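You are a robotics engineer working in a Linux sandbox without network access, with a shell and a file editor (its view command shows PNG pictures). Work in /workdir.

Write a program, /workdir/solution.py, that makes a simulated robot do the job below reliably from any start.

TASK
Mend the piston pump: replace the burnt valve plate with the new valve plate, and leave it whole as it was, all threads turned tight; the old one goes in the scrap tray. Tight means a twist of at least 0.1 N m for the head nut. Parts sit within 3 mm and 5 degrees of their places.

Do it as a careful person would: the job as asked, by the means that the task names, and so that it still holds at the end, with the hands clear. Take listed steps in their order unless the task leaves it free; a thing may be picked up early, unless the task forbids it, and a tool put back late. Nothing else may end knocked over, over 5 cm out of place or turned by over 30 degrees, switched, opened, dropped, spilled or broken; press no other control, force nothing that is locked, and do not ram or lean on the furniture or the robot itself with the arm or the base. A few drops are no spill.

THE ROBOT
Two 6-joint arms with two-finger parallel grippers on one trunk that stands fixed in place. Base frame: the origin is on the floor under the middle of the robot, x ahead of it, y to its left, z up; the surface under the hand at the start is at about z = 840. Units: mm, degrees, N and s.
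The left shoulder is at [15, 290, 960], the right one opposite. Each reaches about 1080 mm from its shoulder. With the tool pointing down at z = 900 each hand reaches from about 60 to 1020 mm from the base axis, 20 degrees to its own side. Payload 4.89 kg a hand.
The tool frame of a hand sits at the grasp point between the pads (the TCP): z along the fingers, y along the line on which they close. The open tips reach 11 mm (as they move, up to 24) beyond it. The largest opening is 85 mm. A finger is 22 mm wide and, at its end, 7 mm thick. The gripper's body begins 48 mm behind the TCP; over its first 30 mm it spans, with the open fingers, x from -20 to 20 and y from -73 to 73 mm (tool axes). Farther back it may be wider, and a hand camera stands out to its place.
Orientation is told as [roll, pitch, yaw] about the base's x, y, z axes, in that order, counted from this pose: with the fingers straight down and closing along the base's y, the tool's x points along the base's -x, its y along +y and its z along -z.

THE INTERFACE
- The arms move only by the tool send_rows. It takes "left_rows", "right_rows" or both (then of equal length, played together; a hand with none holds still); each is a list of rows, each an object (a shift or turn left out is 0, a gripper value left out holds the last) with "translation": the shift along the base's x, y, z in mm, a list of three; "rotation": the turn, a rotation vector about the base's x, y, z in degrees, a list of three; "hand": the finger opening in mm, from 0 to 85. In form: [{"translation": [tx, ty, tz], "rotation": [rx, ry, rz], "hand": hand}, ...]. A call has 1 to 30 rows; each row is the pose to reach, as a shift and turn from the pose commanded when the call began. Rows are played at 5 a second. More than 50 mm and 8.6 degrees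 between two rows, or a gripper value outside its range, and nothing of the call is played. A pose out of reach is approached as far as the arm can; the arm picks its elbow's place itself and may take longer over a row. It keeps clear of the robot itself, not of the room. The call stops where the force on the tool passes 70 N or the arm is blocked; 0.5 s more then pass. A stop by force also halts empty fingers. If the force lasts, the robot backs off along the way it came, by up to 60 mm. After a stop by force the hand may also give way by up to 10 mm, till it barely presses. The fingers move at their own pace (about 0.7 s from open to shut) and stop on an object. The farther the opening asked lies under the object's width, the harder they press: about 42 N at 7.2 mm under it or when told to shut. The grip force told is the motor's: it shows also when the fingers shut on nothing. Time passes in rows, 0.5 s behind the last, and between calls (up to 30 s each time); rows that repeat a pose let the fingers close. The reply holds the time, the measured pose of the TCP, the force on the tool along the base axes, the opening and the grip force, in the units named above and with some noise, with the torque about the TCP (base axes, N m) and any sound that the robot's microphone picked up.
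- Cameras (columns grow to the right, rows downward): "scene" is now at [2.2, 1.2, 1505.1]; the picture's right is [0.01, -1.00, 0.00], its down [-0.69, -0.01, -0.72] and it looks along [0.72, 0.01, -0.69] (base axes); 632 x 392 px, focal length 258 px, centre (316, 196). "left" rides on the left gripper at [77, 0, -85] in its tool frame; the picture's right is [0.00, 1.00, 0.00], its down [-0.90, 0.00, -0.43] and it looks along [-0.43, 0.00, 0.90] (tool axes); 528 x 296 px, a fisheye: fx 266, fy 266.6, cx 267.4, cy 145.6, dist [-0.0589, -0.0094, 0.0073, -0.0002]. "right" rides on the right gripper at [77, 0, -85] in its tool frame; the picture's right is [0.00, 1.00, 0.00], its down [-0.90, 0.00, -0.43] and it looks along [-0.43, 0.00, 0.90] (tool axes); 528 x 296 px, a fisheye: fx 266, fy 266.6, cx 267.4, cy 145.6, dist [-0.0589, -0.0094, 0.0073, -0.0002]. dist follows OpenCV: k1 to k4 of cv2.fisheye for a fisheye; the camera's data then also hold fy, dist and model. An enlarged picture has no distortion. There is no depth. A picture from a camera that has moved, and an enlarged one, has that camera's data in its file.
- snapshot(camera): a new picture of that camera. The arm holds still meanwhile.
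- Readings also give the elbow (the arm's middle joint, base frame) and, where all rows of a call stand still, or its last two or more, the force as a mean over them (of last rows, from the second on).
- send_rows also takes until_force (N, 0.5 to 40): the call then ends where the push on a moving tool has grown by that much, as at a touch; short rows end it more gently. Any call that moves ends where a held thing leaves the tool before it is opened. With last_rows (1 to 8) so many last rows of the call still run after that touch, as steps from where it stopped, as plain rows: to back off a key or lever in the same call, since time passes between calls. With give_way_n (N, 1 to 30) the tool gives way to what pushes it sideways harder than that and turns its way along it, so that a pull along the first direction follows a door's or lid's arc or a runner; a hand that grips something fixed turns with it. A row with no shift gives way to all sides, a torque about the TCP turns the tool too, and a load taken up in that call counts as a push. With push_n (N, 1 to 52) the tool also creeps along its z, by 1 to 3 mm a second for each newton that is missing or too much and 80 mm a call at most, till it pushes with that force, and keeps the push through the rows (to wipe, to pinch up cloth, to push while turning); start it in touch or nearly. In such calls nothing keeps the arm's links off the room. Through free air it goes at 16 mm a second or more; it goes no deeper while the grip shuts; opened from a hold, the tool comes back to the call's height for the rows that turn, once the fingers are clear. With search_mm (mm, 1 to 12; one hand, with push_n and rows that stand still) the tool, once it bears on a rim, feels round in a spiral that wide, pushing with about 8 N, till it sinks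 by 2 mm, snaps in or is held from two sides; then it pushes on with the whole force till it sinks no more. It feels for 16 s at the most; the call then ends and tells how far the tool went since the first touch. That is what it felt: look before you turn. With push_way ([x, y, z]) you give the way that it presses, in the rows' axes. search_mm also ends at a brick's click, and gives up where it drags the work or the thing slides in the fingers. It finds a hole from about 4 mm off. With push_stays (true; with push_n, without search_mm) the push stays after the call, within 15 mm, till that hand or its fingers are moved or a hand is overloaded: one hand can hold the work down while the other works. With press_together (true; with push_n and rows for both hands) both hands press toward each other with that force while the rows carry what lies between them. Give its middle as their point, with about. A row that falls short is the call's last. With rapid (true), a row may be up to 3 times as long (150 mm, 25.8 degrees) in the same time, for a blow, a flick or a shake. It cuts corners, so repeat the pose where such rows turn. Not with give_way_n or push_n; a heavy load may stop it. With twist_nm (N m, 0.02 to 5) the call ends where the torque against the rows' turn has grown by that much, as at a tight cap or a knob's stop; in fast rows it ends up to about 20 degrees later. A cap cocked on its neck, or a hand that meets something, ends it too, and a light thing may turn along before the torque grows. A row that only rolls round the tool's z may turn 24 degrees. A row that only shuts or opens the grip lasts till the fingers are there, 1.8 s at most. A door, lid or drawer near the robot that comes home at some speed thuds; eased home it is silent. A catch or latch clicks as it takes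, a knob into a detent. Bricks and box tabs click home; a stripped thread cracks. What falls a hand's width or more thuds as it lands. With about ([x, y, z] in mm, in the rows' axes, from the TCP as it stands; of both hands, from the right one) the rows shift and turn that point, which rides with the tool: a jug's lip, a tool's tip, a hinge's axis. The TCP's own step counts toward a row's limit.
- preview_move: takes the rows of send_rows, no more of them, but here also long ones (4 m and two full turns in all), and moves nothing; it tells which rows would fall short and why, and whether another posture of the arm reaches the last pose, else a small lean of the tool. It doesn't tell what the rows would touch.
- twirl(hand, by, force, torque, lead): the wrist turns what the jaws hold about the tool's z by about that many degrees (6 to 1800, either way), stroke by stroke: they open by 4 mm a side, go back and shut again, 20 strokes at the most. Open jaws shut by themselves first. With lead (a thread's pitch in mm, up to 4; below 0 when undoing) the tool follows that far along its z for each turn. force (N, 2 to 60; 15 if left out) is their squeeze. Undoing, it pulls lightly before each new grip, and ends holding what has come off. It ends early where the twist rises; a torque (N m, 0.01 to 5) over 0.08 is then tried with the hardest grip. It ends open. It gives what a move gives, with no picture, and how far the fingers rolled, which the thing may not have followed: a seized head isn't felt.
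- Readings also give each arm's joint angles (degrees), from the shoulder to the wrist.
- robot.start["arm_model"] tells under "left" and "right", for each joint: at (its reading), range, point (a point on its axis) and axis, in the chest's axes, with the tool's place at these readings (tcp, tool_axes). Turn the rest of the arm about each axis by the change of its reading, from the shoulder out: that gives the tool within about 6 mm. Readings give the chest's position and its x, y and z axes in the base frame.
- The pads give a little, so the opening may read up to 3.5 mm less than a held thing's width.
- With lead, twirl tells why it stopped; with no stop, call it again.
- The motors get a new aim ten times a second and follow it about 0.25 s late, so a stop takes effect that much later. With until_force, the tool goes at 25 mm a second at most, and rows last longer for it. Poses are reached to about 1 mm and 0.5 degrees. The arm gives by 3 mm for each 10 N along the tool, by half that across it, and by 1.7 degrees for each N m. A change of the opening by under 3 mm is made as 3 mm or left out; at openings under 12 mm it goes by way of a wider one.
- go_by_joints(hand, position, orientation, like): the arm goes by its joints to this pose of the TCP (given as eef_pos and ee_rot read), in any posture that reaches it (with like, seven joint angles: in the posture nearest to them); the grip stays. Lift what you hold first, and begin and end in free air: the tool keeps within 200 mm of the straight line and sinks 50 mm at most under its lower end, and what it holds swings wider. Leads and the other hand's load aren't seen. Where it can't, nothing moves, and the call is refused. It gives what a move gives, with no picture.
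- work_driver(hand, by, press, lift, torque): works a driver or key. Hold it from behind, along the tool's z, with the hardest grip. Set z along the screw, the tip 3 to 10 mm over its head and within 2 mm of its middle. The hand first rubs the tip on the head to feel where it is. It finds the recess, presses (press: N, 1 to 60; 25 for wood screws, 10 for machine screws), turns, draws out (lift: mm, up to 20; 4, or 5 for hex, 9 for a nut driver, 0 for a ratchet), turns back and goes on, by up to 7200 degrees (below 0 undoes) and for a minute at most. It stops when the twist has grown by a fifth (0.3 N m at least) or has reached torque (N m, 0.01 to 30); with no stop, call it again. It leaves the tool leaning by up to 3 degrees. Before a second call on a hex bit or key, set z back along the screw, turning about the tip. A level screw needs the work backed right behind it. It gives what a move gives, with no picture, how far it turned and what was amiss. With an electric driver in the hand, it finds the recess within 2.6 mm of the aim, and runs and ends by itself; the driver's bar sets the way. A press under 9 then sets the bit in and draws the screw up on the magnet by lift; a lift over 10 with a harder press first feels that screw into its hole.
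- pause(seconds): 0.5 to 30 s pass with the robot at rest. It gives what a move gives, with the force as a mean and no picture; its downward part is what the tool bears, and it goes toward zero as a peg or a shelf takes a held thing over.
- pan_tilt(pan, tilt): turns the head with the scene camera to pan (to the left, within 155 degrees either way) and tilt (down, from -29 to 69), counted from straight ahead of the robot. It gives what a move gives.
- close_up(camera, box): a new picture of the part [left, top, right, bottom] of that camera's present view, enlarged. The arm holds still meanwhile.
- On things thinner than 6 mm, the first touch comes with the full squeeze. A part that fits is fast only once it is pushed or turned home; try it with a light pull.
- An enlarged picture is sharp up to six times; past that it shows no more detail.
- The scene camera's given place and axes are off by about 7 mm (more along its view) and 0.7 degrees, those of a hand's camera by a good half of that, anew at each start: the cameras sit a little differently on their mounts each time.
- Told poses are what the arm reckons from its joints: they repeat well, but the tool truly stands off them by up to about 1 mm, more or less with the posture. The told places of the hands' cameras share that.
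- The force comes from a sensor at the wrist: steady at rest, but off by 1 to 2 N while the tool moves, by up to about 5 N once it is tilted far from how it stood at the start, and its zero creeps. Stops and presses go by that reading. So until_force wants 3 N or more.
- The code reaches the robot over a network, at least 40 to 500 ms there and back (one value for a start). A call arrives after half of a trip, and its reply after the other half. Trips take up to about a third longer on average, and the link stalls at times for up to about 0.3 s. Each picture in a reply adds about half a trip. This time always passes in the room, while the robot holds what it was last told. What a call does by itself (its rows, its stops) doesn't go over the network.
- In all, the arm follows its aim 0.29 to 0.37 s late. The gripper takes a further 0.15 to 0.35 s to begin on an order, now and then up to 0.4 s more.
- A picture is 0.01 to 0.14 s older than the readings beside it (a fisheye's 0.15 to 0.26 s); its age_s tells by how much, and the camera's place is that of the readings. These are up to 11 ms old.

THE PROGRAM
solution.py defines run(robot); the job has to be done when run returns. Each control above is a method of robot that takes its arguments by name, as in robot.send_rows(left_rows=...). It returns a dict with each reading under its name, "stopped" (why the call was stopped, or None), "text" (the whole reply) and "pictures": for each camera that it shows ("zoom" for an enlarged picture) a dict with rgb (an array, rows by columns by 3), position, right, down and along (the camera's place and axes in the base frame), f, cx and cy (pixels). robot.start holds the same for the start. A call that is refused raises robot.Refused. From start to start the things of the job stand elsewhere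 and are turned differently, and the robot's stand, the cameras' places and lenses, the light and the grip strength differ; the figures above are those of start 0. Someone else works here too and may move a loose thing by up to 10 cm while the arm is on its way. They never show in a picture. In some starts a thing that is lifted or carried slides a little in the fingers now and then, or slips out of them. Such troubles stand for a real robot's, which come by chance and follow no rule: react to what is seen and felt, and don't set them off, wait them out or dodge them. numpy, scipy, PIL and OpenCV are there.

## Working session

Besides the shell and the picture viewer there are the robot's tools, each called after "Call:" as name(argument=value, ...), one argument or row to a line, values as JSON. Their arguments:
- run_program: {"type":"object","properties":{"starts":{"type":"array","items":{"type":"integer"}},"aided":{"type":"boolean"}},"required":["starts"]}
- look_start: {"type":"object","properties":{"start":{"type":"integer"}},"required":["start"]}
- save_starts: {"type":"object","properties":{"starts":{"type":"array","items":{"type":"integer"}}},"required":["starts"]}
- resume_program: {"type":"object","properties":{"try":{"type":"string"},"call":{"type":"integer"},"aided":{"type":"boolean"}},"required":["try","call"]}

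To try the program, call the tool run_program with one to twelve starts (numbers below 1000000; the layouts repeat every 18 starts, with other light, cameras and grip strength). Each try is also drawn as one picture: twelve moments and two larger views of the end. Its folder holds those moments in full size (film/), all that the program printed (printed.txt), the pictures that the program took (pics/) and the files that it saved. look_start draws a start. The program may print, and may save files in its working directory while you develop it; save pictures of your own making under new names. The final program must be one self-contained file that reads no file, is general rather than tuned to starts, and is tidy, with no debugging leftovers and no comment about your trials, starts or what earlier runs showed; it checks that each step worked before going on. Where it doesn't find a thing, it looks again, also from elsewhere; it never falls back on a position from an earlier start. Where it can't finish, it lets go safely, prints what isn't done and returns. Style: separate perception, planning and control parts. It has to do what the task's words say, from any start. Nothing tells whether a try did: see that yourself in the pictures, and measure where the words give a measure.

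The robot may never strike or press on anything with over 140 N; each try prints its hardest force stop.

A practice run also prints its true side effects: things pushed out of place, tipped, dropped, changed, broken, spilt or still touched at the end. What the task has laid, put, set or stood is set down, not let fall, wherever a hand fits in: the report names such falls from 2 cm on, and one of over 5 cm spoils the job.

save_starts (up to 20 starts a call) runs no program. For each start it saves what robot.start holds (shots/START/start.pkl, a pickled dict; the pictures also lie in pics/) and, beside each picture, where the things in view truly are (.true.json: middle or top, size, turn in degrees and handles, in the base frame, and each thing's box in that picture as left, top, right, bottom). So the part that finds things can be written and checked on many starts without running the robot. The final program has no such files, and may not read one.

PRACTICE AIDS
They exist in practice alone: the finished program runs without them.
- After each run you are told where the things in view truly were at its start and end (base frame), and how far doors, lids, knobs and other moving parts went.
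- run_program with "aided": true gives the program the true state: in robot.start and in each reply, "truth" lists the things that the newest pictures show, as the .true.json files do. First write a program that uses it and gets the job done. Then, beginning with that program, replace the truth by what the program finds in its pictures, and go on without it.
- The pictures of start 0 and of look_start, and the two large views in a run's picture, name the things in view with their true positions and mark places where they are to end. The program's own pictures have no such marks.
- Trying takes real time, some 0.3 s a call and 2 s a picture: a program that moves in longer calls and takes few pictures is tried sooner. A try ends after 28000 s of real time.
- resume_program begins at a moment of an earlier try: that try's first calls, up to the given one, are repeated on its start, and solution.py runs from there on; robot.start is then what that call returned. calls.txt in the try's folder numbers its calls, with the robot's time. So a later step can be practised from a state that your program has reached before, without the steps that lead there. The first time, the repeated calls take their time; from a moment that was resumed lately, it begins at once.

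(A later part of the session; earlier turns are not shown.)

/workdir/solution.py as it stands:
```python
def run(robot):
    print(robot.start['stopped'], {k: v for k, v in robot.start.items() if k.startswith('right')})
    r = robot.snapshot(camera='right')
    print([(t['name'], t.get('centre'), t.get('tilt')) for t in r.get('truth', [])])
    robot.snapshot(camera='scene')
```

View /workdir/pics/a.png

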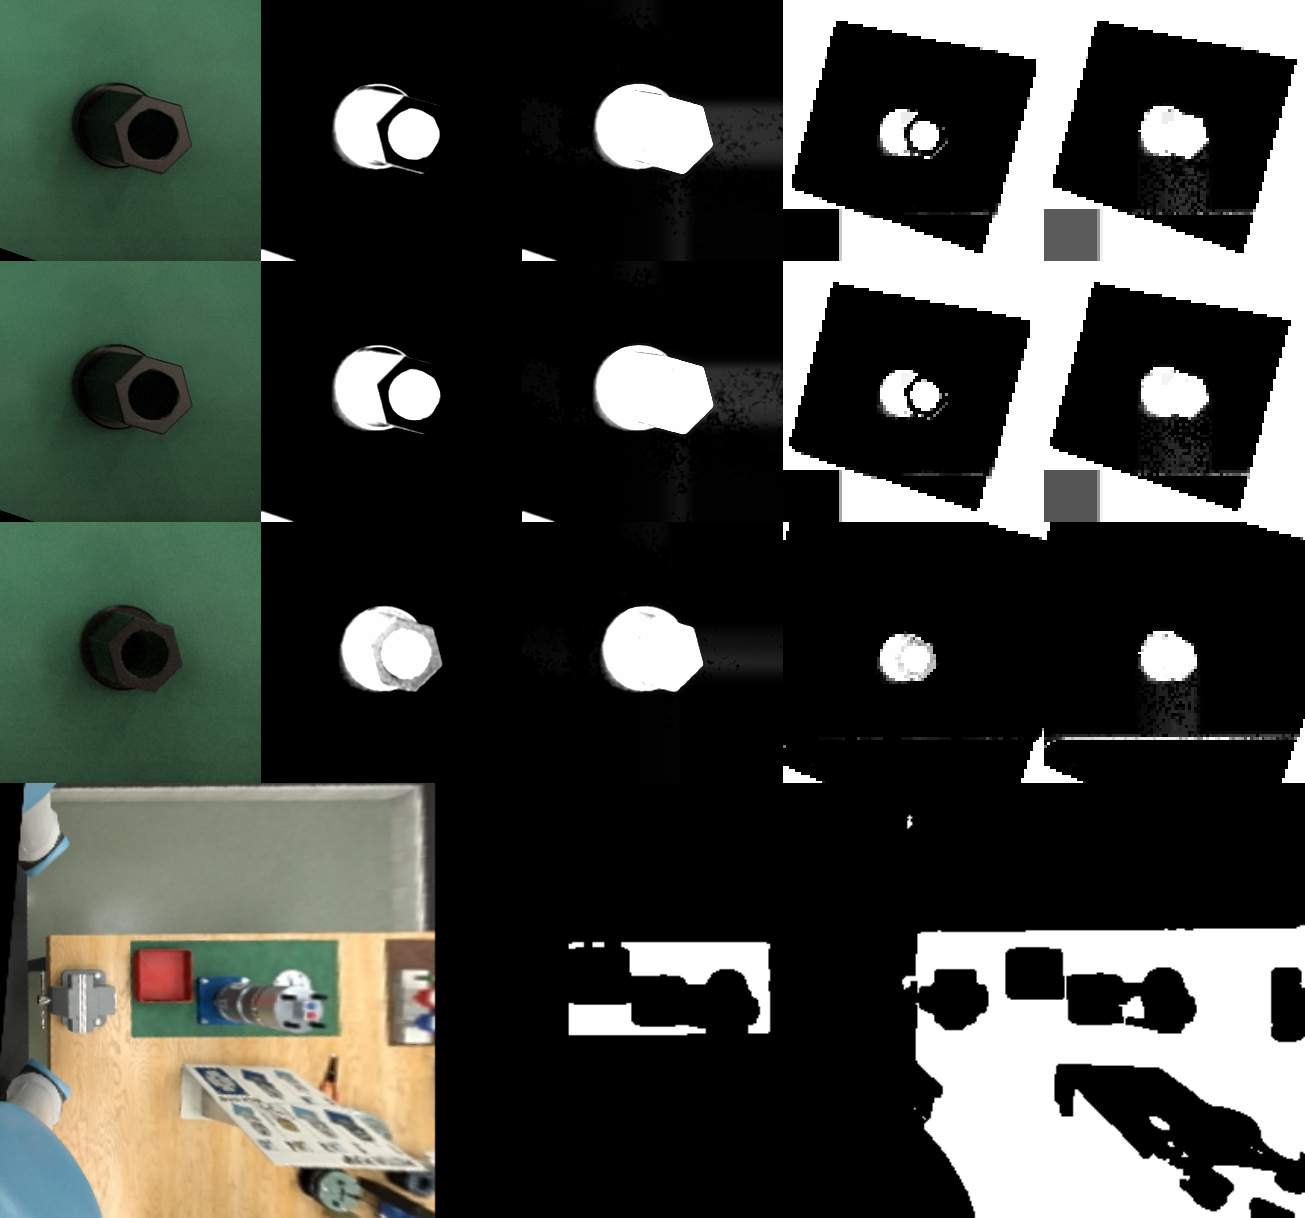

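```bash
cd /workdir && cat dev/build.sh && dev/build.sh && wc -l solution.py && sed -n 1,420p solution.py
```

```text
#!/bin/bash
# build.sh [extra files...]
cd /workdir; cat src/a_model.py src/b_perception.py src/c_planning.py src/d_control.py src/e_job.py "$@" > solution.py; python3 -m py_compile solution.py && wc -l solution.py
1545 solution.py
1545 solution.py
"""Replace the burnt valve plate of the piston pump.

One arm undoes the four head nuts, lays head and oil baffle aside, puts the burnt plate in
the scrap tray, fits the new plate and builds the pump up again.

The file has five parts: the model, perception, planning, control and the job itself.
Units are mm, degrees, N and N m. A pose is [x, y, z, yaw, lean about x, lean about y].
"""
from copy import copy
from dataclasses import dataclass, replace
from functools import partial
from itertools import product

import cv2
import numpy as np
from scipy.optimize import least_squares, minimize
from scipy.spatial.transform import Rotation

# ======================================================================================
# Model: the shapes of robot and parts
# ======================================================================================

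BENCH = 840.0           # rough height of the bench, refined by touch
MAT = 2.0               # thickness of the mat
TIP = 24.8              # reach of the nearly shut fingertips beyond the TCP
OPEN = 85.0
YAW_RANGE = 168.0       # usable roll of the hand to either side of the arm's azimuth

# Heights on the pump, above the bench.
PLATE_SEAT, HEAD_SEAT, BAFFLE_SEAT, NUT_SEAT = 128.0, 132.0, 147.0, 166.0
PIN_TOP, STUD_TOP, PUMP_TOP = 159.0, 175.0, 192.0
PUMP_RADIUS, LUG_RADIUS = 62.0, 78.0
BASE_SIDE = TRAY_SIDE = 150.0
BASE_TOP, TRAY_FLOOR, TRAY_RIM = 12.0, 6.0, 30.0

STUD_CIRCLE = 44.0
STUD_ANGLES = (40.0, 230.0, 140.0, 310.0)       # crosswise; uneven, so parts fit one way only
PITCH = 1.25
CAP_OFFSET = 10.5                               # red cap at -y, blue cap at +y of the head


class Trouble(Exception):
    """A step did not work."""


class Lost(Trouble):
    """A part has left the fingers, or is not where they reach for it."""


class Blocked(Trouble):
    """The arm has met something."""


def heading(angle):
    angle = np.radians(angle)
    return np.stack([np.cos(angle), np.sin(angle)], -1)


def bearing(vector):
    return np.degrees(np.arctan2(vector[1], vector[0]))


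def turned(xy, angle):
    xy = np.asarray(xy, float)
    return xy[..., :1] * heading(angle) + xy[..., 1:2] * heading(angle + 90)


def wrap(angle, period=360.0):
    return (angle + period / 2) % period - period / 2


def distance(a, b):
    return np.linalg.norm(np.asarray(a, float)[..., :2] - np.asarray(b, float)[..., :2], axis=-1)


def pose(xy, z, yaw, lean=(0.0, 0.0)):
    return np.array([xy[0], xy[1], z, yaw, *lean], float)


def shifted(start, xy=(0.0, 0.0), z=0.0, yaw=0.0):
    return start + pose(xy, z, yaw)


def at_height(start, z):
    return shifted(start, z=z - start[2])


def rotation(where):
    """The turn of a pose as a matrix: first its yaw, then its lean."""
    lean = Rotation.from_rotvec([where[4], where[5], 0], degrees=True)
    return (lean * Rotation.from_euler("z", where[3], degrees=True)).as_matrix()


def tool_axes(where):
    """The tool's x, y and z in the base frame, as columns."""
    return rotation(where) * [-1, 1, -1]


@dataclass(frozen=True)
class Kind:
    """A sort of part. Heights count from its foot."""
    height: float
    radius: float
    seat: float             # height of its foot on the pump, above the bench
    hold: float             # height of the TCP while it is held
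    width: float            # finger opening while it is held
    opening: float          # finger opening on the way to it
    grip_yaw: float         # yaw of the hand against the part's own angle ...
    grip_step: float        # ... and the step in which that grip repeats
    rough_step: float       # the step in which there is a grip that does for fetching it
    room: float             # radius to keep free round it on the bench
    circles: tuple = ()     # round edges seen from above as (x, y, z, radius), the rim first
    tipped: float = 0.0     # how far it has fallen over toward its own angle

    def rim(self, place):
        """The middle of the topmost wide edge of such a part at that pose."""
        return place[:3] + [0, 0, self.circles[0][2] if self.circles else 0]


HOLES = tuple((*STUD_CIRCLE * heading(a), 4.0, 4.6) for a in STUD_ANGLES)
PORTS = tuple((*36.0 * heading(a), 4.0, 3.2) for a in (0, 90, 180, 270))
PLATE = Kind(height=31, radius=53, seat=PLATE_SEAT, hold=33, width=16.7, opening=30,
             grip_yaw=0, grip_step=180, rough_step=60, room=65, circles=((0, 0, 4.0, 53.0), *HOLES, *PORTS))
HEAD = Kind(height=56, radius=53, seat=HEAD_SEAT, hold=61, width=25.8, opening=42,
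            grip_yaw=90, grip_step=180, rough_step=90, room=80,
            circles=((0, 0, 34.0, 53.0), (0, -CAP_OFFSET, 56.0, 8.5), (0, CAP_OFFSET, 56.0, 8.5)))
BAFFLE = Kind(height=11, radius=22, seat=BAFFLE_SEAT, hold=24, width=42.2, opening=54,
              grip_yaw=0, grip_step=180, rough_step=45, room=50,
              circles=((0, 0, 11.0, 21.1), (0, 0, 11.0, 5.4)))
NUT = Kind(height=18, radius=8.5, seat=NUT_SEAT, hold=33, width=12.9, opening=26,
           grip_yaw=0, grip_step=60, rough_step=60, room=24)
LYING_NUT = replace(NUT, tipped=94, hold=27.3, width=14.2, opening=32, grip_step=360, rough_step=180, room=70)
UPTURNED_NUT = replace(LYING_NUT, tipped=180, hold=31, grip_step=60, rough_step=60)
NUTS = NUT, LYING_NUT, UPTURNED_NUT


@dataclass(eq=False)
class Part:
    """One part and where it was last seen or put."""
    name: str
    kind: Kind
    place: np.ndarray = None    # pose of the middle of its foot
    on_pump: bool = False
    askew: bool = False         # it does not stand flat on the bench
    home: np.ndarray = None     # its place on the pump
    booked: np.ndarray = None   # circles on the bench that are kept free for it, its own first

    @property
    def xy(self):
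        return self.place[:2]


# ======================================================================================
# Perception: from pictures to places
# ======================================================================================

NO_FIX = np.zeros(7)


class View:
    """A picture with its camera. `fix` corrects the mount: shift, turn and focal length."""

    def __init__(self, picture, fix=NO_FIX):
        self.picture = picture
        left, _, right = np.linalg.svd(np.array([picture[k] for k in ("right", "down", "along")]).T)
        axes = left @ right
        self.origin = np.asarray(picture["position"], float) + axes @ fix[:3]
        self.axes = axes @ Rotation.from_rotvec(fix[3:6], degrees=True).as_matrix()
        self.focal = (1 + fix[6]) * np.array([picture["f"], picture.get("fy", picture["f"])])
        self.centre = np.array([picture["cx"], picture["cy"]])

    def seen_from(self, place):
        """The same view in the frame of a part at that pose."""
        local, turn = copy(self), rotation(place)
        local.origin, local.axes = (self.origin - place[:3]) @ turn, turn.T @ self.axes
        return local

    def project(self, points):
        local = (np.asarray(points, float) - self.origin) @ self.axes
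        flat = local[..., :2] / np.maximum(local[..., 2:], 1.0)
        if "dist" in self.picture:
            spread = np.linalg.norm(flat, axis=-1, keepdims=True) + 1e-12
            angle = np.arctan(spread)
            flat = flat / spread * angle * np.polyval([*self.picture["dist"][::-1], 1], angle ** 2)
        return flat * self.focal + self.centre

    def on_plane(self, pixels, z):
        """Where the rays of an undistorted picture meet the level z."""
        rays = np.c_[(pixels - self.centre) / self.focal, np.ones(len(pixels))] @ self.axes.T
        return self.origin[:2] + rays[:, :2] * ((z - self.origin[2]) / rays[:, 2:])

    def colours(self, xy, z):
        """The colours seen at a 2-D array of points on the level z."""
        pixels = self.project(np.dstack([xy, np.full(xy.shape[:2], z)])).astype(np.float32)
        rgb = np.asarray(self.picture["rgb"], np.float32)
        return cv2.remap(rgb, pixels[..., 0], pixels[..., 1], cv2.INTER_LINEAR)


class Chart:
    """A square of the level z as if seen from straight above; columns are x, rows are y."""

    def __init__(self, view, centre, half, z, cell):
        steps = np.arange(-half, half + cell / 2, cell)
        self.cell = cell
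        self.xy = np.dstack(np.meshgrid(centre[0] + steps, centre[1] + steps))
        self.rgb = view.colours(self.xy, z)

    def sample(self, layer, xy):
        cells = ((xy - self.xy[0, 0]) / self.cell).reshape(len(xy), -1, 2).astype(np.float32)
        found = cv2.remap(layer.astype(np.float32), cells[..., 0], cells[..., 1], cv2.INTER_LINEAR)
        return found.reshape(xy.shape[:-1])

    def tinted(self, tint):
        """Mask of the cells that have one of the bench's colours, in light or shade."""
        red, green, blue = cv2.split(cv2.GaussianBlur(self.rgb, (0, 0), 0.8) + 3)
        if tint == "green":
            return (green > 1.3 * red) & (green > 1.07 * blue)
        if tint == "red":
            return (red > 1.7 * green) & (red > 1.7 * blue)
        if tint == "blue":
            return (blue > 1.6 * red) & (blue > 1.15 * green)
        return (red > 1.22 * blue) & (green > 1.1 * blue) & (red > 0.98 * green) & (red < 1.6 * green)

    def blobs(self, mask):
        """The connected pieces of a mask, the largest first."""
        count, labels, stats, _ = cv2.connectedComponentsWithStats(mask.astype(np.uint8))
        order = sorted(range(1, count), key=lambda i: -stats[i, cv2.CC_STAT_AREA])
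        return [labels == i for i in order[:40]]

    def room(self, mask):
        """For each cell, the distance to the nearest cell outside the mask."""
        return self.cell * cv2.distanceTransform(mask.astype(np.uint8), cv2.DIST_L2, 5)

    def roundness(self, radius):
        """For each cell, how much of a circle round it is lined by edges (up to 1)."""
        smooth = cv2.GaussianBlur(np.log(self.rgb + 25), (0, 0), 1.2)
        along_x = cv2.Sobel(smooth, cv2.CV_32F, 1, 0) / 8
        along_y = cv2.Sobel(smooth, cv2.CV_32F, 0, 1) / 8
        strength = (along_x ** 2 + along_y ** 2).sum(2) + 0.04 ** 2
        doubled = (along_x ** 2 - along_y ** 2).sum(2), 2 * (along_x * along_y).sum(2)
        size = int(radius / self.cell) + 3
        rows, columns = np.mgrid[-size:size + 1, -size:size + 1]
        ring = np.exp(-(np.hypot(rows, columns) - radius / self.cell) ** 2)
        ring, twice = ring / ring.sum(), 2 * np.arctan2(rows, columns)
        return sum(cv2.filter2D(layer / strength, -1, ring * wave(twice), borderType=cv2.BORDER_CONSTANT)
                   for layer, wave in zip(doubled, (np.cos, np.sin)))


def beside_square(xy, centre, angle, side):
    return np.abs(turned(xy - centre, -angle)).max(-1) - side / 2


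def in_square(xy, centre, angle, side):
    return beside_square(xy, centre, angle, side) < 0


def find_pump(view):
    """Rough place of the pump in a scene picture: the square blue base on the green mat."""
    chart = Chart(view, (700, 0), 900, BENCH + 8, 5.0)
    blue, green = (chart.tinted(tint).astype(np.float32) for tint in ("blue", "green"))
    steps = chart.cell * np.arange(-32, 33)
    window = np.dstack(np.meshgrid(steps, steps))

    def share(layer, area):
        return cv2.filter2D(layer, -1, area / area.sum(), borderType=cv2.BORDER_CONSTANT)

    score = np.zeros(blue.shape)
    for angle in range(0, 90, 9):
        base = in_square(window, 0, angle, BASE_SIDE)
        margin = in_square(window, 0, angle, BASE_SIDE + 50) & ~base
        score = np.maximum(score, np.minimum(share(blue - green, base), share(green - blue, margin)))
    if score.max() < 0.08:
        return None
    best = chart.xy.reshape(-1, 2)[score.argmax()]
    return chart.xy[(score > 0.85 * score.max()) & (distance(chart.xy, best) < 60)].mean(0)


def find_tray(view, near, within):
    """Middle and angle of the red tray, and whether all of it is in view."""
    chart = Chart(view, near, within + TRAY_SIDE, BENCH + TRAY_RIM - 8, 3.0)
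    for piece in chart.blobs(chart.tinted("red"))[:1]:
        if piece.sum() * chart.cell ** 2 > 0.1 * TRAY_SIDE ** 2:
            middle, size, angle = cv2.minAreaRect(chart.xy[piece].astype(np.float32))
            return np.array(middle), angle, bool(np.abs(np.array(size) - TRAY_SIDE).max() < 16)
    return None


def bare_bench(view, near):
    """A chart of the bench with the masks of bare mat and of bare mat or wood."""
    chart = Chart(view, near, 640, BENCH, 5.0)
    mat = chart.tinted("green")
    bare = cv2.morphologyEx((mat | chart.tinted("wood")).astype(np.uint8), cv2.MORPH_CLOSE, np.ones((4, 4))) > 0
    pale = (chart.rgb.min(2) > 150) & (chart.rgb[..., 0] > 1.03 * chart.rgb[..., 2])
    glare = pale & (chart.room(bare | pale) > 30)       # paper is pale too, but has print close by
    return chart, cv2.morphologyEx(mat.astype(np.uint8), cv2.MORPH_OPEN, np.ones((3, 3))) > 0, bare | glare


def find_discs(view, kind, near, foot, within, count=1):
    """The likeliest middles of a round part near a place, as (likeness, place)."""
    _, _, z, radius = kind.circles[0]
    chart = Chart(view, near, within + radius + 8, foot + z, 1.0 if within < 60 else 1.5)
    score = chart.roundness(radius) * (distance(chart.xy, near) <= within)
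    found = []
    while len(found) < count and score.max() > 0.22:
        found.append((score.max(), chart.xy.reshape(-1, 2)[score.argmax()]))
        score = score * (distance(chart.xy, found[-1][1]) > radius)
    return found


def find_fallen(view, kind, near, bench, within, possible):
    """Rough poses of a round part, on the bench or on something else, that are `possible`; the likeliest first."""
    found = [(score - rise / 1000, pose(xy, bench + rise, 0)) for rise in np.arange(2, PUMP_TOP + 6, 13)
             for score, xy in find_discs(view, kind, near, bench + rise, within, count=4)]
    spots, sights = [], []
    for _, spot in sorted(found, key=lambda item: -item[0]):
        sight = view.project(kind.rim(spot))
        if possible(spot) and all(distance(sight, other) > 12 for other in sights):
            spots.append(spot)
            sights.append(sight)
    return spots


def head_angle(view, xy, foot):
    """The head's angle, from its red and blue caps."""
    chart = Chart(view, xy, 30, foot + HEAD.height, 0.5)
    red, _, blue = cv2.split(chart.rgb + 10)
    redness = cv2.blur((red - blue) / (red + blue), (15, 15))
    angles = np.arange(360.0)
    arms = CAP_OFFSET * heading(angles + 90)
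    score = np.minimum(chart.sample(redness, xy - arms), -chart.sample(redness, xy + arms))
    if score.max() < 0.06:
        return None
    return bearing(heading(angles[score > 0.7 * score.max()]).sum(0))


def plate_angle(view, xy, foot):
    """A valve plate's angle, from the uneven ring of its holes."""
    _, _, z, radius = HOLES[0]
    chart = Chart(view, xy, 56, foot + z, 0.5)
    holes = cv2.dilate(chart.roundness(radius), np.ones((3, 3)))
    angles = np.arange(0.0, 360.0, 0.5)
    score = np.mean([chart.sample(holes, xy + STUD_CIRCLE * heading(angles + a)) for a in STUD_ANGLES], 0)
    best = angles[score.argmax()]
    rival = score[np.abs(wrap(angles - best)) > 20].max()
    return best if score.max() > max(0.3, rival + 0.06) else None


def spoke_count(radius):
    return 90 if radius > 20 else 24


def edge_pixels(view, kind, place, span):
    """For each circle of a part at that pose: the pixels of the edges near it."""
    view, found = view.seen_from(place), []
    for x, y, z, radius in kind.circles:
        reach = min(span, radius / 2)
        offsets = np.arange(-reach - 0.4, reach + 0.45, 0.1)
        spokes = heading(np.linspace(0, 360, spoke_count(radius), endpoint=False))
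        xy = (x, y) + spokes[:, None] * (radius + offsets)[:, None]
        colours = cv2.GaussianBlur(view.colours(xy, z), (9, 1), 2.0)
        change = np.linalg.norm(colours[:, 8:] - colours[:, :-8], axis=2)
        edges = xy[np.arange(len(xy)), change.argmax(1) + 4][change.max(1) > 10]
        found.append(view.project(np.c_[edges, np.full(len(edges), z)]))
    return found


def edge_errors(view, kind, place, pixels):
    """How far each edge lies from its circle, circle by circle."""
    view = view.seen_from(place)
    return [distance(view.on_plane(edges, z), (x, y)) - radius
            for (x, y, z, radius), edges in zip(kind.circles, pixels)]


def support(view, kind, place, slack=0.6):
    """For each circle of a part at that pose: the share of it along which an edge is seen."""
    errors = edge_errors(view, kind, place, edge_pixels(view, kind, place, 0.9 + slack))
    return np.array([(np.abs(own) < slack).sum() / spoke_count(circle[3]) for own, circle in zip(errors, kind.circles)])


def measure_disc(view, kind, guess, within, slack=0.6, askew=False):
    """Pose of a head, plate or baffle near a guess, in an enlarged picture, or None.

    Unless it may lie askew, it is taken to have the guessed level and lean.
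    """
    def errors(change):
        return np.concatenate([*edge_errors(view, kind, place + change @ freedom, pixels), change / 100])

    local, freedom = view.seen_from(guess), np.eye(6 if askew else 4, 6)
    found = find_discs(local, kind, (0, 0), 0, within)
    if not found:
        return None
    xy = found[0][1]
    angle = 0 if kind is BAFFLE else (head_angle if kind is HEAD else plate_angle)(local, xy, 0)
    if angle is None:
        return None
    place = guess + np.r_[rotation(guess) @ [*xy, 0], angle, 0, 0]
    for span in (2.5 + slack, 1.5 + slack, 0.9 + slack):
        pixels = edge_pixels(view, kind, place, span)
        if len(pixels[0]) < 30:
            return None
        place = place + least_squares(errors, np.zeros(len(freedom)), loss="cauchy", f_scale=slack / 2).x @ freedom
    shares, sight = support(view, kind, place, slack), kind.rim(place) - view.origin
    if askew:
        return place if shares.mean() > 0.6 else None
    if shares[0] < 0.4 or abs(place[2] - guess[2]) > 12 * slack:
        return None
    return place + np.r_[sight * (guess[2] - place[2]) / sight[2], 0, 0, 0]


def measure_fallen(view, kind, guess, within):
    """As measure_disc, for a part that may lie askew or a little higher or lower than guessed."""
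    def likeness(one):
        found = find_discs(view.seen_from(one), kind, (0, 0), 0, within)
        return found[0][0] - 0.004 * np.hypot(*one[4:]) if found else 0

    leans = (-18, -9, 0, 9, 18)
    guesses = [guess + (0, 0, rise, 0, *lean) for rise in (-8, 0, 8) for lean in product(leans, leans)]
    places = (measure_disc(view, kind, one, within, askew=True) for one in sorted(guesses, key=likeness)[:-5:-1])
    return next((place for place in places if place is not None), None)
```

```bash
cd /workdir && sed -n 420,860p solution.py
```

```text
def calibrate(pictures, places, foot, known=None):
    """A hand camera's mount and the head's pose, from views all round the head.

    With the head's pose known, one view will do. Returns fix, pose and how far the views disagree.
    """
    places = [at_height(own, foot) for own in places]
    place = pose(np.mean(places, 0), foot, bearing(heading(np.array(places)[:, 3]).sum(0))) if known is None else known
    fix, freedom = NO_FIX, np.eye(6)[[0, 1, 3] if known is None else []]

    def errors(values):
        rows = [edge_errors(View(picture, values[:7]), HEAD, place + values[7:] @ freedom, edges)
                for picture, edges in zip(pictures, pixels)]
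        doubts = values[:7] / [10, 10, 10, 1, 1, 1, 0.002]
        return np.concatenate([*(circle for row in rows for circle in row), doubts])

    for span in (4.0, 2.0, 1.5):
        pixels = [edge_pixels(View(picture, fix), HEAD, own, span) for picture, own in zip(pictures, places)]
        solved = least_squares(errors, np.r_[fix, np.zeros(len(freedom))], loss="soft_l1", f_scale=span / 10).x
        fix, place = solved[:7], place + solved[7:] @ freedom
        places = [place] * len(pictures)
    checks = [measure_disc(View(picture, fix), HEAD, place, 6) for picture in pictures]
    return fix, place, np.median([np.inf if own is None else distance(own, place) for own in checks])


def blackness(chart):
    """Two layers from -1 to 1: where a small thing is black, and where it is black or gleams grey."""
    def closed(layer, span):
        smooth = cv2.GaussianBlur(layer, (0, 0), span / 35 / chart.cell)
        return cv2.morphologyEx(smooth, cv2.MORPH_CLOSE, np.ones((int(span / chart.cell),) * 2))

    rgb = cv2.GaussianBlur(chart.rgb, (0, 0), 0.2 / chart.cell) + 1
    level = rgb.max(2)
    ground, tint = closed(level, 35), level[..., None] - rgb
    untinted = closed((8 + rgb[..., 0] - 0.85 * level) / 5, 4)      # shadows on mat and base keep their tint
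    black = np.minimum((0.45 - level / ground) / 0.12, untinted)
    faded = (0.55 * closed(tint, 35) / ground[..., None] - tint / level[..., None]).max(2)
    grey = np.min([(faded - 0.06) / 0.06, (0.32 - tint.max(2) / level) / 0.06, (170 - level) / 20], 0)
    return np.clip([black, np.maximum(black, grey)], -1, 1)


def find_nuts(view, near, foot, within):
    """Rough places of the nut-sized black spots near a place, the nearest first."""
    chart = Chart(view, near, within + 30, foot + NUT.height / 2, 1.0)
    black, dark = blackness(chart) > 0
    pieces = chart.blobs(cv2.morphologyEx(dark.astype(np.uint8), cv2.MORPH_OPEN, np.ones((5, 5))))
    spots = [chart.xy[piece] for piece in pieces if 130 < piece.sum() < 620 and black[piece].mean() > 0.4]
    places = [spot.mean(0) for spot in spots if distance(spot, spot.mean(0)).max() < 20]
    return sorted((xy for xy in places if distance(xy, near) <= within), key=lambda xy: distance(xy, near))


def nut_solids(kind, angle):
    """Corners of a nut's flange and hexagon, from the point of the surface under its middle."""
    flange, hexagon = NUT.radius * heading(np.arange(0, 360, 15)), 7.5 * heading(np.arange(0, 360, 60))
    turn = Rotation.from_euler("yz", [kind.tipped, angle], degrees=True)
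    solids = [turn.apply(np.vstack([np.c_[ring, np.full(len(ring), z - NUT.height / 2)] for z in levels]))
              for ring, levels in ((flange, (0, 2.5)), (hexagon, (2.5, NUT.height)))]
    return [corners - [0, 0, np.vstack(solids)[:, 2].min()] for corners in solids]


def measure_nut(view, near, level):
    """Posture and pose of a nut from its outline, or None."""
    chart = Chart(view, near, 26, level + NUT.height / 2, 0.2)
    black = blackness(chart)[1]

    def outline(kind, place):
        drawn = np.zeros(black.shape, np.uint8)
        for corners in nut_solids(kind, place[2]):
            xy = view.on_plane(view.project(corners + [*place[:2], level]), level + NUT.height / 2)
            cells = np.round(16 * (xy - chart.xy[0, 0]) / chart.cell).astype(np.int32)
            cv2.fillConvexPoly(drawn, cv2.convexHull(cells), 255, cv2.LINE_AA, 4)
        return drawn / 255

    def refine(kind, angle):
        start = np.r_[near, angle]
        simplex = start + np.vstack([np.zeros(3), np.diag([1.5, 1.5, kind.grip_step / 12 + 7])])
        result = minimize(lambda place: -(outline(kind, place) * black).sum(), start, method="Nelder-Mead",
                          options={"initial_simplex": simplex, "xatol": 0.05, "fatol": 5})
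        return result.fun, kind, result.x

    fits = [refine(kind, angle) for kind in NUTS for angle in np.linspace(0, kind.grip_step, 5)[1:]]
    _, kind, place = min(fits, key=lambda fit: fit[0])
    inside = outline(kind, place) > 0.5
    dark = (black > 0) & (chart.room(~inside) < 4)
    return (kind, pose(place, level, place[2])) if (inside & dark).sum() > 0.8 * (inside | dark).sum() else None


def measure_part(view, kind, guess, within, askew):
    """Posture and pose of any part near a guess, in an enlarged picture, or None."""
    if kind in NUTS:
        spots = find_nuts(view, guess[:2], guess[2], within)
        return next(filter(None, (measure_nut(view, xy, guess[2]) for xy in spots)), None)
    place = (measure_fallen if askew else measure_disc)(view, kind, guess, within)
    return None if place is None else (kind, place)
# ======================================================================================
# Planning: reach, clearance, grasps and places to lay things
# ======================================================================================

UPPER_ARM, FOREARM, WRIST_SIDE, WRIST_BACK, WRIST_UP = 425.0, 392.0, 134.0, 100.0, 242.0
HOVER = 68.0            # a load lifted by this much passes over any loose part
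TIPPED_TILT, RIGHTING_TILT = -40.0, 32.0        # lean of the hand as it takes a tipped nut and as it stands it up

# The open hand with its camera as balls (x, y, z, radius) in the tool frame.
HAND_BALLS = np.array([(0, side * 42, -22, 22) for side in (-1, 1)]
                      + [(0, side * 48, -60, 26) for side in (-1, 1)]
                      + [(0, 0, -z, 44) for z in range(90, 250, 30)]
                      + [(77, 0, -88, 31), (48, 0, -100, 30)], float)


def hand_balls(where):
    return np.c_[where[:3] + HAND_BALLS[:, :3] @ tool_axes(where).T, HAND_BALLS[:, 3]]


def cylinder_clearance(balls, xy, radius, top):
    aside, above = np.maximum(distance(balls, xy) - radius, 0), np.maximum(balls[:, 2] - top, 0)
    return (np.hypot(aside, above) - balls[:, 3]).min()


def footprint(kind, hand):
    """Circles (x, y, radius) to keep free round a part at the origin: its own, and those under a leaning hand."""
    low = [(x, y, radius) for x, y, z, radius in hand_balls(hand)[2:] if z - radius < HEAD.height]
    return np.array([(0, 0, kind.room), *low], float)


class Reach:
    """The geometry of one arm, elbow up."""

    def __init__(self, side, start):
        self.inward = 1.0 if side == "right" else -1.0
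        self.shoulder = np.add(start["chest position"], start["arm_model"][side]["point"][0])

    def azimuth(self, xy):
        away = np.asarray(xy)[:2] - self.shoulder[:2]
        return bearing(away) - self.inward * np.degrees(np.arcsin(min(1, WRIST_SIDE / np.hypot(*away))))

    def yaw_like(self, xy, yaw, step=360.0):
        """Of the yaws a whole number of steps apart, the one nearest to the arm's azimuth."""
        return self.azimuth(xy) + wrap(yaw - self.azimuth(xy), step)

    def wrist(self, where):
        """The three wrist joints, from the hand inward."""
        along = tool_axes(where)[:, 2]
        outer = where[:3] - WRIST_UP * along
        left = np.r_[heading(self.azimuth(outer) + 90), 0]
        forward = np.cross(along, left)
        middle = outer - WRIST_BACK * forward / np.linalg.norm(forward)
        return outer, middle, middle - self.inward * WRIST_SIDE * left

    def reaches(self, where):
        stretch = np.linalg.norm(self.wrist(where)[2] - self.shoulder)
        return 250 < stretch < UPPER_ARM + FOREARM - 6 and abs(where[3] - self.azimuth(where)) <= YAW_RANGE

    def drawn_in(self, where, most=120):
        """The pose, drawn toward the shoulder until the arm reaches it; as it is if that takes too much."""
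        poses = (shifted(where, -back * heading(self.azimuth(where))) for back in range(0, most + 1, 15))
        return next(filter(self.reaches, poses), where)

    def balls(self, where):
        """Wrist and forearm as balls. The wrist's housings stand out beyond its joints."""
        outer, middle, inner = self.wrist(where)
        span = np.linalg.norm(inner - self.shoulder)
        out = (inner - self.shoulder) / span
        up = np.array([0, 0, 1]) - out[2] * out
        along = (span ** 2 + UPPER_ARM ** 2 - FOREARM ** 2) / (2 * span)
        rise = np.sqrt(max(0, UPPER_ARM ** 2 - along ** 2))
        elbow = self.shoulder + along * out + rise * up / np.linalg.norm(up)
        links = np.vstack([np.linspace(outer, 1.45 * middle - 0.45 * outer, 5),
                           np.linspace(middle, 1.3 * inner - 0.3 * middle, 6), np.linspace(inner, elbow, 12)])
        return np.c_[links, np.full(len(links), 45)]


@dataclass
class Site:
    """The pump's axis and angle, and the height of the bench."""
    xy: np.ndarray
    angle: float
    bench: float
    top: float = PUMP_TOP       # more while a fallen part may lie on the pump

    def studs(self):
        return [self.xy + STUD_CIRCLE * heading(self.angle + a) for a in STUD_ANGLES]

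    def travel_height(self, hold=TIP):
        """Height of the TCP at which fingers or load pass over the pump."""
        return self.bench + self.top + 12 + hold

    def leaflet_clearance(self, balls):
        """Clearance from the wedge right of the pump in which its leaning leaflet may stand."""
        along, across = turned(balls[:, :2] - self.xy, -self.angle).T
        height = balls[:, 2] - self.bench
        gaps = [np.abs(along - 20) - 190, height - 213, 0.82 * (across + 114) + 0.57 * height]
        return (np.max(gaps, 0) - balls[:, 3]).min()


@dataclass
class Approach:
    """The way to a part on the bench: from travel height to a view of it, then to the grip."""
    top: np.ndarray
    hover: np.ndarray
    grip: np.ndarray
    pump: float             # smallest clearances on the way
    leaflet: float
    tilt: float = 0.0
    merit: float = 0.0


def grip_pose(kind, place, yaw, tilt=0.0):
    """The hand on a part at that pose, leaning against it by tilt about the line on which the fingers close."""
    tips = place[:3] + rotation(place)[:, 2] * (kind.hold - TIP + 9 * abs(np.sin(np.radians(tilt))))
    hand = np.r_[tips, yaw, place[4:] + tilt * heading(yaw - 90)]
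    hand[:3] -= TIP * tool_axes(hand)[:, 2]
    return hand


def way_to(reach, site, kind, place, grip):
    """The way down to a grip on a part, wide of the pump and drawn in as far as the reach needs; None if blocked."""
    atop = place[2] > site.bench + PLATE_SEAT
    wide = 0 if atop else max(0, LUG_RADIUS + kind.radius - distance(place, site.xy))
    hover = shifted(grip, wide * heading(bearing(place[:2] - site.xy)), HOVER)
    top = reach.drawn_in(at_height(hover, max(site.travel_height(grip[2] - place[2]), hover[2])))
    if not (reach.reaches(top) and reach.reaches(hover)):
        return None
    slope = np.linspace(hover, top, 5)
    balls = np.vstack([shape(where) for where in (grip, *slope) for shape in (hand_balls, reach.balls)])
    pump = 30 if atop else cylinder_clearance(balls, site.xy, PUMP_RADIUS, site.bench + PUMP_TOP)
    if distance(top, hover) > 0:
        load = place[:2] + slope[:, :2] - grip[:2]
        pump = min(pump, distance(load, site.xy).min() - PUMP_RADIUS - kind.radius)
    return Approach(top, hover, grip, pump, site.leaflet_clearance(balls)) if pump > 3 else None


def plan_approach(reach, site, part, things, rough):
    """The clearest and most upright way to a part off the pump, or None if there is none.

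    `things` are the loose things about, as (xy, radius, top).
    A rough grip only serves to fetch the part: the hand may lean, and take it by any two flats.
    """
    kind, ways = part.kind, []
    azimuth = reach.azimuth(part.xy)
    for turn in np.arange(0, 360, kind.rough_step if rough else kind.grip_step):
        yaw = reach.yaw_like(part.xy, part.place[3] + kind.grip_yaw + turn)
        on_pump = wrap(site.angle + kind.grip_yaw + turn - reach.azimuth(site.xy))
        if not rough and abs(on_pump) > YAW_RANGE:
            continue
        square = TIPPED_TILT if kind.tipped and not rough else 0.0
        for tilt in np.arange(-40, 41, 2.5) if rough and abs(yaw - azimuth) < 155 else [square]:
            way = way_to(reach, site, kind, part.place, grip_pose(kind, part.place, yaw, tilt))
            if way:
                way.tilt = tilt
                crowding = min(5, *(cylinder_clearance(hand_balls(way.grip), *thing) for thing in things))
                way.merit = (min(way.pump, 30) + 0.5 * min(way.leaflet, 10) + crowding
                             - 0.3 * abs(tilt) - 0.02 * abs(yaw - azimuth))
                ways.append(way)
    return max(ways, key=lambda way: way.merit, default=None)


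class Layout:
    """Where on the bench there is room to lay parts, going by a scene picture."""

    def __init__(self, view, pump_seen, site, tray):
        self.chart, mat, bare = bare_bench(view, pump_seen)
        self.chart.xy += site.xy - pump_seen
        low = in_square(self.chart.xy, site.xy, site.angle, BASE_SIDE + 40)
        low |= in_square(self.chart.xy, *tray, TRAY_SIDE + 50)
        self.site, self.tray, self.eye = site, tray, view.origin
        self.room, self.headroom = self.chart.room(bare), self.chart.room(bare | low)
        self.on_mat, self.off_mat = self.chart.room(mat | low), self.chart.room(~mat)
        self.mat = cv2.convexHull(self.chart.xy[mat & self.chart.blobs(mat | low)[0]].astype(np.float32))

    def level(self, xy):
        """Height of the surface at a place."""
        site = self.site
        if in_square(xy, site.xy, site.angle, BASE_SIDE):
            return site.bench + BASE_TOP
        if in_square(xy, *self.tray, TRAY_SIDE):
            return site.bench + TRAY_FLOOR
        return site.bench + MAT * (cv2.pointPolygonTest(self.mat, xy.tolist(), False) > 0)

    def clearance(self, xy, z):
        """Free radius round points at the height z: bare bench lies under them or is seen behind them."""
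        scale = (self.eye[2] - self.site.bench) / (self.eye[2] - z)
        behind = self.eye[:2] + scale * (xy - self.eye[:2])
        return np.maximum(self.chart.sample(self.headroom, xy), self.chart.sample(self.headroom, behind) / scale / 1.4)

    def ball_margins(self, xy, balls):
        """For each ball low enough to meet clutter: its clearance when it is shifted by xy."""
        return [self.clearance(xy + ball[:2], ball[2]) - ball[3]
                for ball in balls if ball[2] - ball[3] < self.site.bench + 220]

    def is_clear(self, balls):
        return all(margin > 5 for margin in self.ball_margins(np.zeros((1, 2)), balls))

    def low_road(self, reach, kind, place, way):
        """Poses that take a load from over its place up to travel height, low for as long as there is room."""
        site, road = self.site, [way.hover, way.top]
        for along in np.arange(20, distance(place, site.xy) - 0.71 * BASE_SIDE - kind.radius, 20):
            shift = along * heading(bearing(site.xy - place[:2]))
            nearer = way_to(reach, site, kind, shifted(place, shift), shifted(way.grip, shift))
            load = (*(place[:2] + shift), place[2] + HOVER, kind.radius)
            if not (nearer and nearer.pump > 15
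                    and self.is_clear([load, *hand_balls(nearer.hover), *reach.balls(nearer.hover)])):
                break
            road = [way.hover, nearer.hover, nearer.top]
        return road

    def costs(self, kind, put, take, taken, lanes):
        """For each cell, how poor a place it is for a part; infinite where there is no room. See spot."""
        xy, site = self.chart.xy, self.site
        away, stretch = distance(xy, site.xy), distance(xy, take[0].shoulder)
        margins = [self.room - kind.room + 10, self.headroom - 65, away - 135, 900 - stretch,
                   np.maximum(self.on_mat, self.off_mat - 10) - kind.radius - 5,
                   beside_square(xy, *self.tray, TRAY_SIDE) - kind.opening / 2 - 20]
        for _, hand in (put, take):
            margins += self.ball_margins(xy, hand_balls(shifted(hand, z=site.bench)))
            margins += [distance(xy + own[:2], other) - own[2] - other[2] + 10
                        for own, other in product(footprint(kind, hand), taken)]
        margin = np.min(margins, 0)
        cost = away + 20 * np.maximum(25 - margin, 0) + 3 * np.maximum(stretch - 800, 0)
        cost += 400 * ((self.on_mat > 0) != (kind is BAFFLE))     # brass shows best on the mat, steel on wood
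        for end in lanes:
            cost += 250 * (np.min([distance(xy, on) for on in np.linspace(site.xy, end, 12)], 0) < 70)
        return np.where(margin > 5, cost, np.inf)

    def admits(self, kind, xy, reach, hand):
        """Whether an arm gets down to a part at that place, well clear of pump and clutter."""
        way = way_to(reach, self.site, kind, pose(xy, self.site.bench, 0), shifted(hand, xy, self.site.bench))
        return way is not None and way.pump > 25 and self.is_clear(reach.balls(way.grip))

    def spot(self, kind, puts, take, taken, lanes):
        """A free place for a part and the hand's pose for laying it there, or None.

        `puts` are the ways in which it may be laid down and `take` the one in which it is taken up
        again, each as an arm's reach and the hand's pose with the part at the origin. `taken` lists
        circles to keep out of, `lanes` the places between which and the pump it had better not lie.
        """
        site, cells = self.site, self.chart.xy.reshape(-1, 2)
        costs = np.ravel([self.costs(kind, put, take, taken, lanes) for put in puts])
        for index in np.argsort(costs, kind="stable")[:np.isfinite(costs).sum()]:
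            put, place = puts[index // len(cells)], cells[index % len(cells)]
            farther = place + 10 * heading(take[0].azimuth(place))
            load = np.linspace(*([*end, site.travel_height(0), 25] for end in (site.xy, place)), 12)
            if (site.leaflet_clearance(load) > 0
                    and self.admits(kind, place, *put) and self.admits(kind, farther, *take)):
                return place.copy(), put[1]
        return None


# ======================================================================================
# Control: moving one arm and using its camera
# ======================================================================================

def line(start, end, step=40.0, turn=7.5):
    """Rows (pose, opening) from one pose to another. A lean turns along with the yaw."""
    start, end = (np.r_[where[:4], turned(where[4:], -where[3])] for where in (start, end))
    change = end - start
    count = np.ceil(max(1, np.linalg.norm(change[:3]) / step, np.linalg.norm(change[3:]) / turn))
    return [(np.r_[where[:4], turned(where[4:], where[3])], None)
            for where in np.linspace(start, end, int(count) + 1)[1:]]


def roll(start, end, turn=23.5):
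    """Rows of a quick turn about the upright tool."""
    return line(start, end, turn=turn)


class Arm:
    """One arm. `aim` is the pose last commanded, `at` the one last measured."""

    def __init__(self, robot, side):
        self.robot, self.side = robot, side
        self.reach = Reach(side, robot.start)
        self._read(robot.start)
        self.aim = self.at.copy()
        self.fix = NO_FIX
        self._first_picture, self._first_pose = robot.start["pictures"][side], self.at

    def _read(self, reply):
        def reading(name):
            return np.asarray(reply[f"{self.side}_{name}"], float)

        self.push, self.twist, self.width = reading("ft_force")[2], reading("torque")[2], reading("width")
        turn = Rotation.from_euler("xyz", reading("ee_rot"), degrees=True)
        up = turn.apply([0, 0, 1])
        lean = np.degrees(np.arccos(min(1, up[2]))) * heading(bearing(up) + 90)
        yaw = bearing((Rotation.from_rotvec([*lean, 0], degrees=True).inv() * turn).apply([1, 0, 0]))
        joints = reading("joint angles")
        wound = self.reach.inward * (joints[0] - joints[6])
        self.at = np.r_[reading("eef_pos"), wound + wrap(yaw - wound), lean]

    def _send(self, rows, guards):
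        axes, sent = tool_axes(self.aim), []
        for where, opening in rows:
            turn = Rotation.from_matrix(tool_axes(where) @ axes.T).as_rotvec(degrees=True)
            sent.append({"translation": (where[:3] - self.aim[:3]).tolist(), "rotation": turn.tolist()})
            if opening is not None:
                sent[-1]["hand"] = float(opening)
        reply = self.robot.send_rows(**{f"{self.side}_rows": sent}, **guards)
        self._read(reply)
        stop = reply["stopped"]
        if not stop:
            self.aim = rows[-1][0].copy()
        elif "until_force" in guards and "row's line" in stop:
            corners = [self.aim] + [where for where, _ in rows]
            way = np.vstack([np.linspace(a, b, 50) for a, b in zip(corners, corners[1:])])
            self.aim = way[np.linalg.norm(way - self.at, axis=1).argmin()]
        else:
            self.aim = self.at.copy()
            if not ("twist_nm" in guards and "torque grew" in stop):
                raise (Lost if "left the tool" in stop else Blocked)(stop)
        return bool(stop)

    def play(self, rows, **guards):
        """Play any number of rows. True if one of the guards ended them early."""
        return any(self._send(rows[i:i + 30], guards) for i in range(0, len(rows), 30))

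    def glide(self, rows):
        """Play rows that end in free air, and see that the hand got there."""
        self.play(rows)
        error = self.at - self.aim
        if np.linalg.norm(error) > 5:
            self.aim = self.at.copy()
            raise Trouble("the hand fell short of its pose")
        self.aim = self.aim + 0.3 * error

    def move(self, *poses, opening=None, step=40.0):
        """Go through poses in free air without cutting corners; the fingers move on the last leg."""
        rows, last = [], self.aim
        for where in poses:
            if where is not poses[-1] and np.linalg.norm(where - last) < 1:
                continue
            upright_turn = abs(where[3] - last[3]) > 8 and np.abs(np.delete(where - last, 3)).max() < 1e-6
            leg = roll(last, where) if upright_turn and np.hypot(*last[4:]) < 0.3 else line(last, where, step)
            if where is poses[-1]:
                leg[0] = (leg[0][0], opening)
            rows += [(last, None)] * (2 if rows else 0) + leg
            last = where
        self.glide(rows)

    def travel(self, target, height, opening=None):
        """Go up to the height, turn, cross over and come down to the target."""
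```

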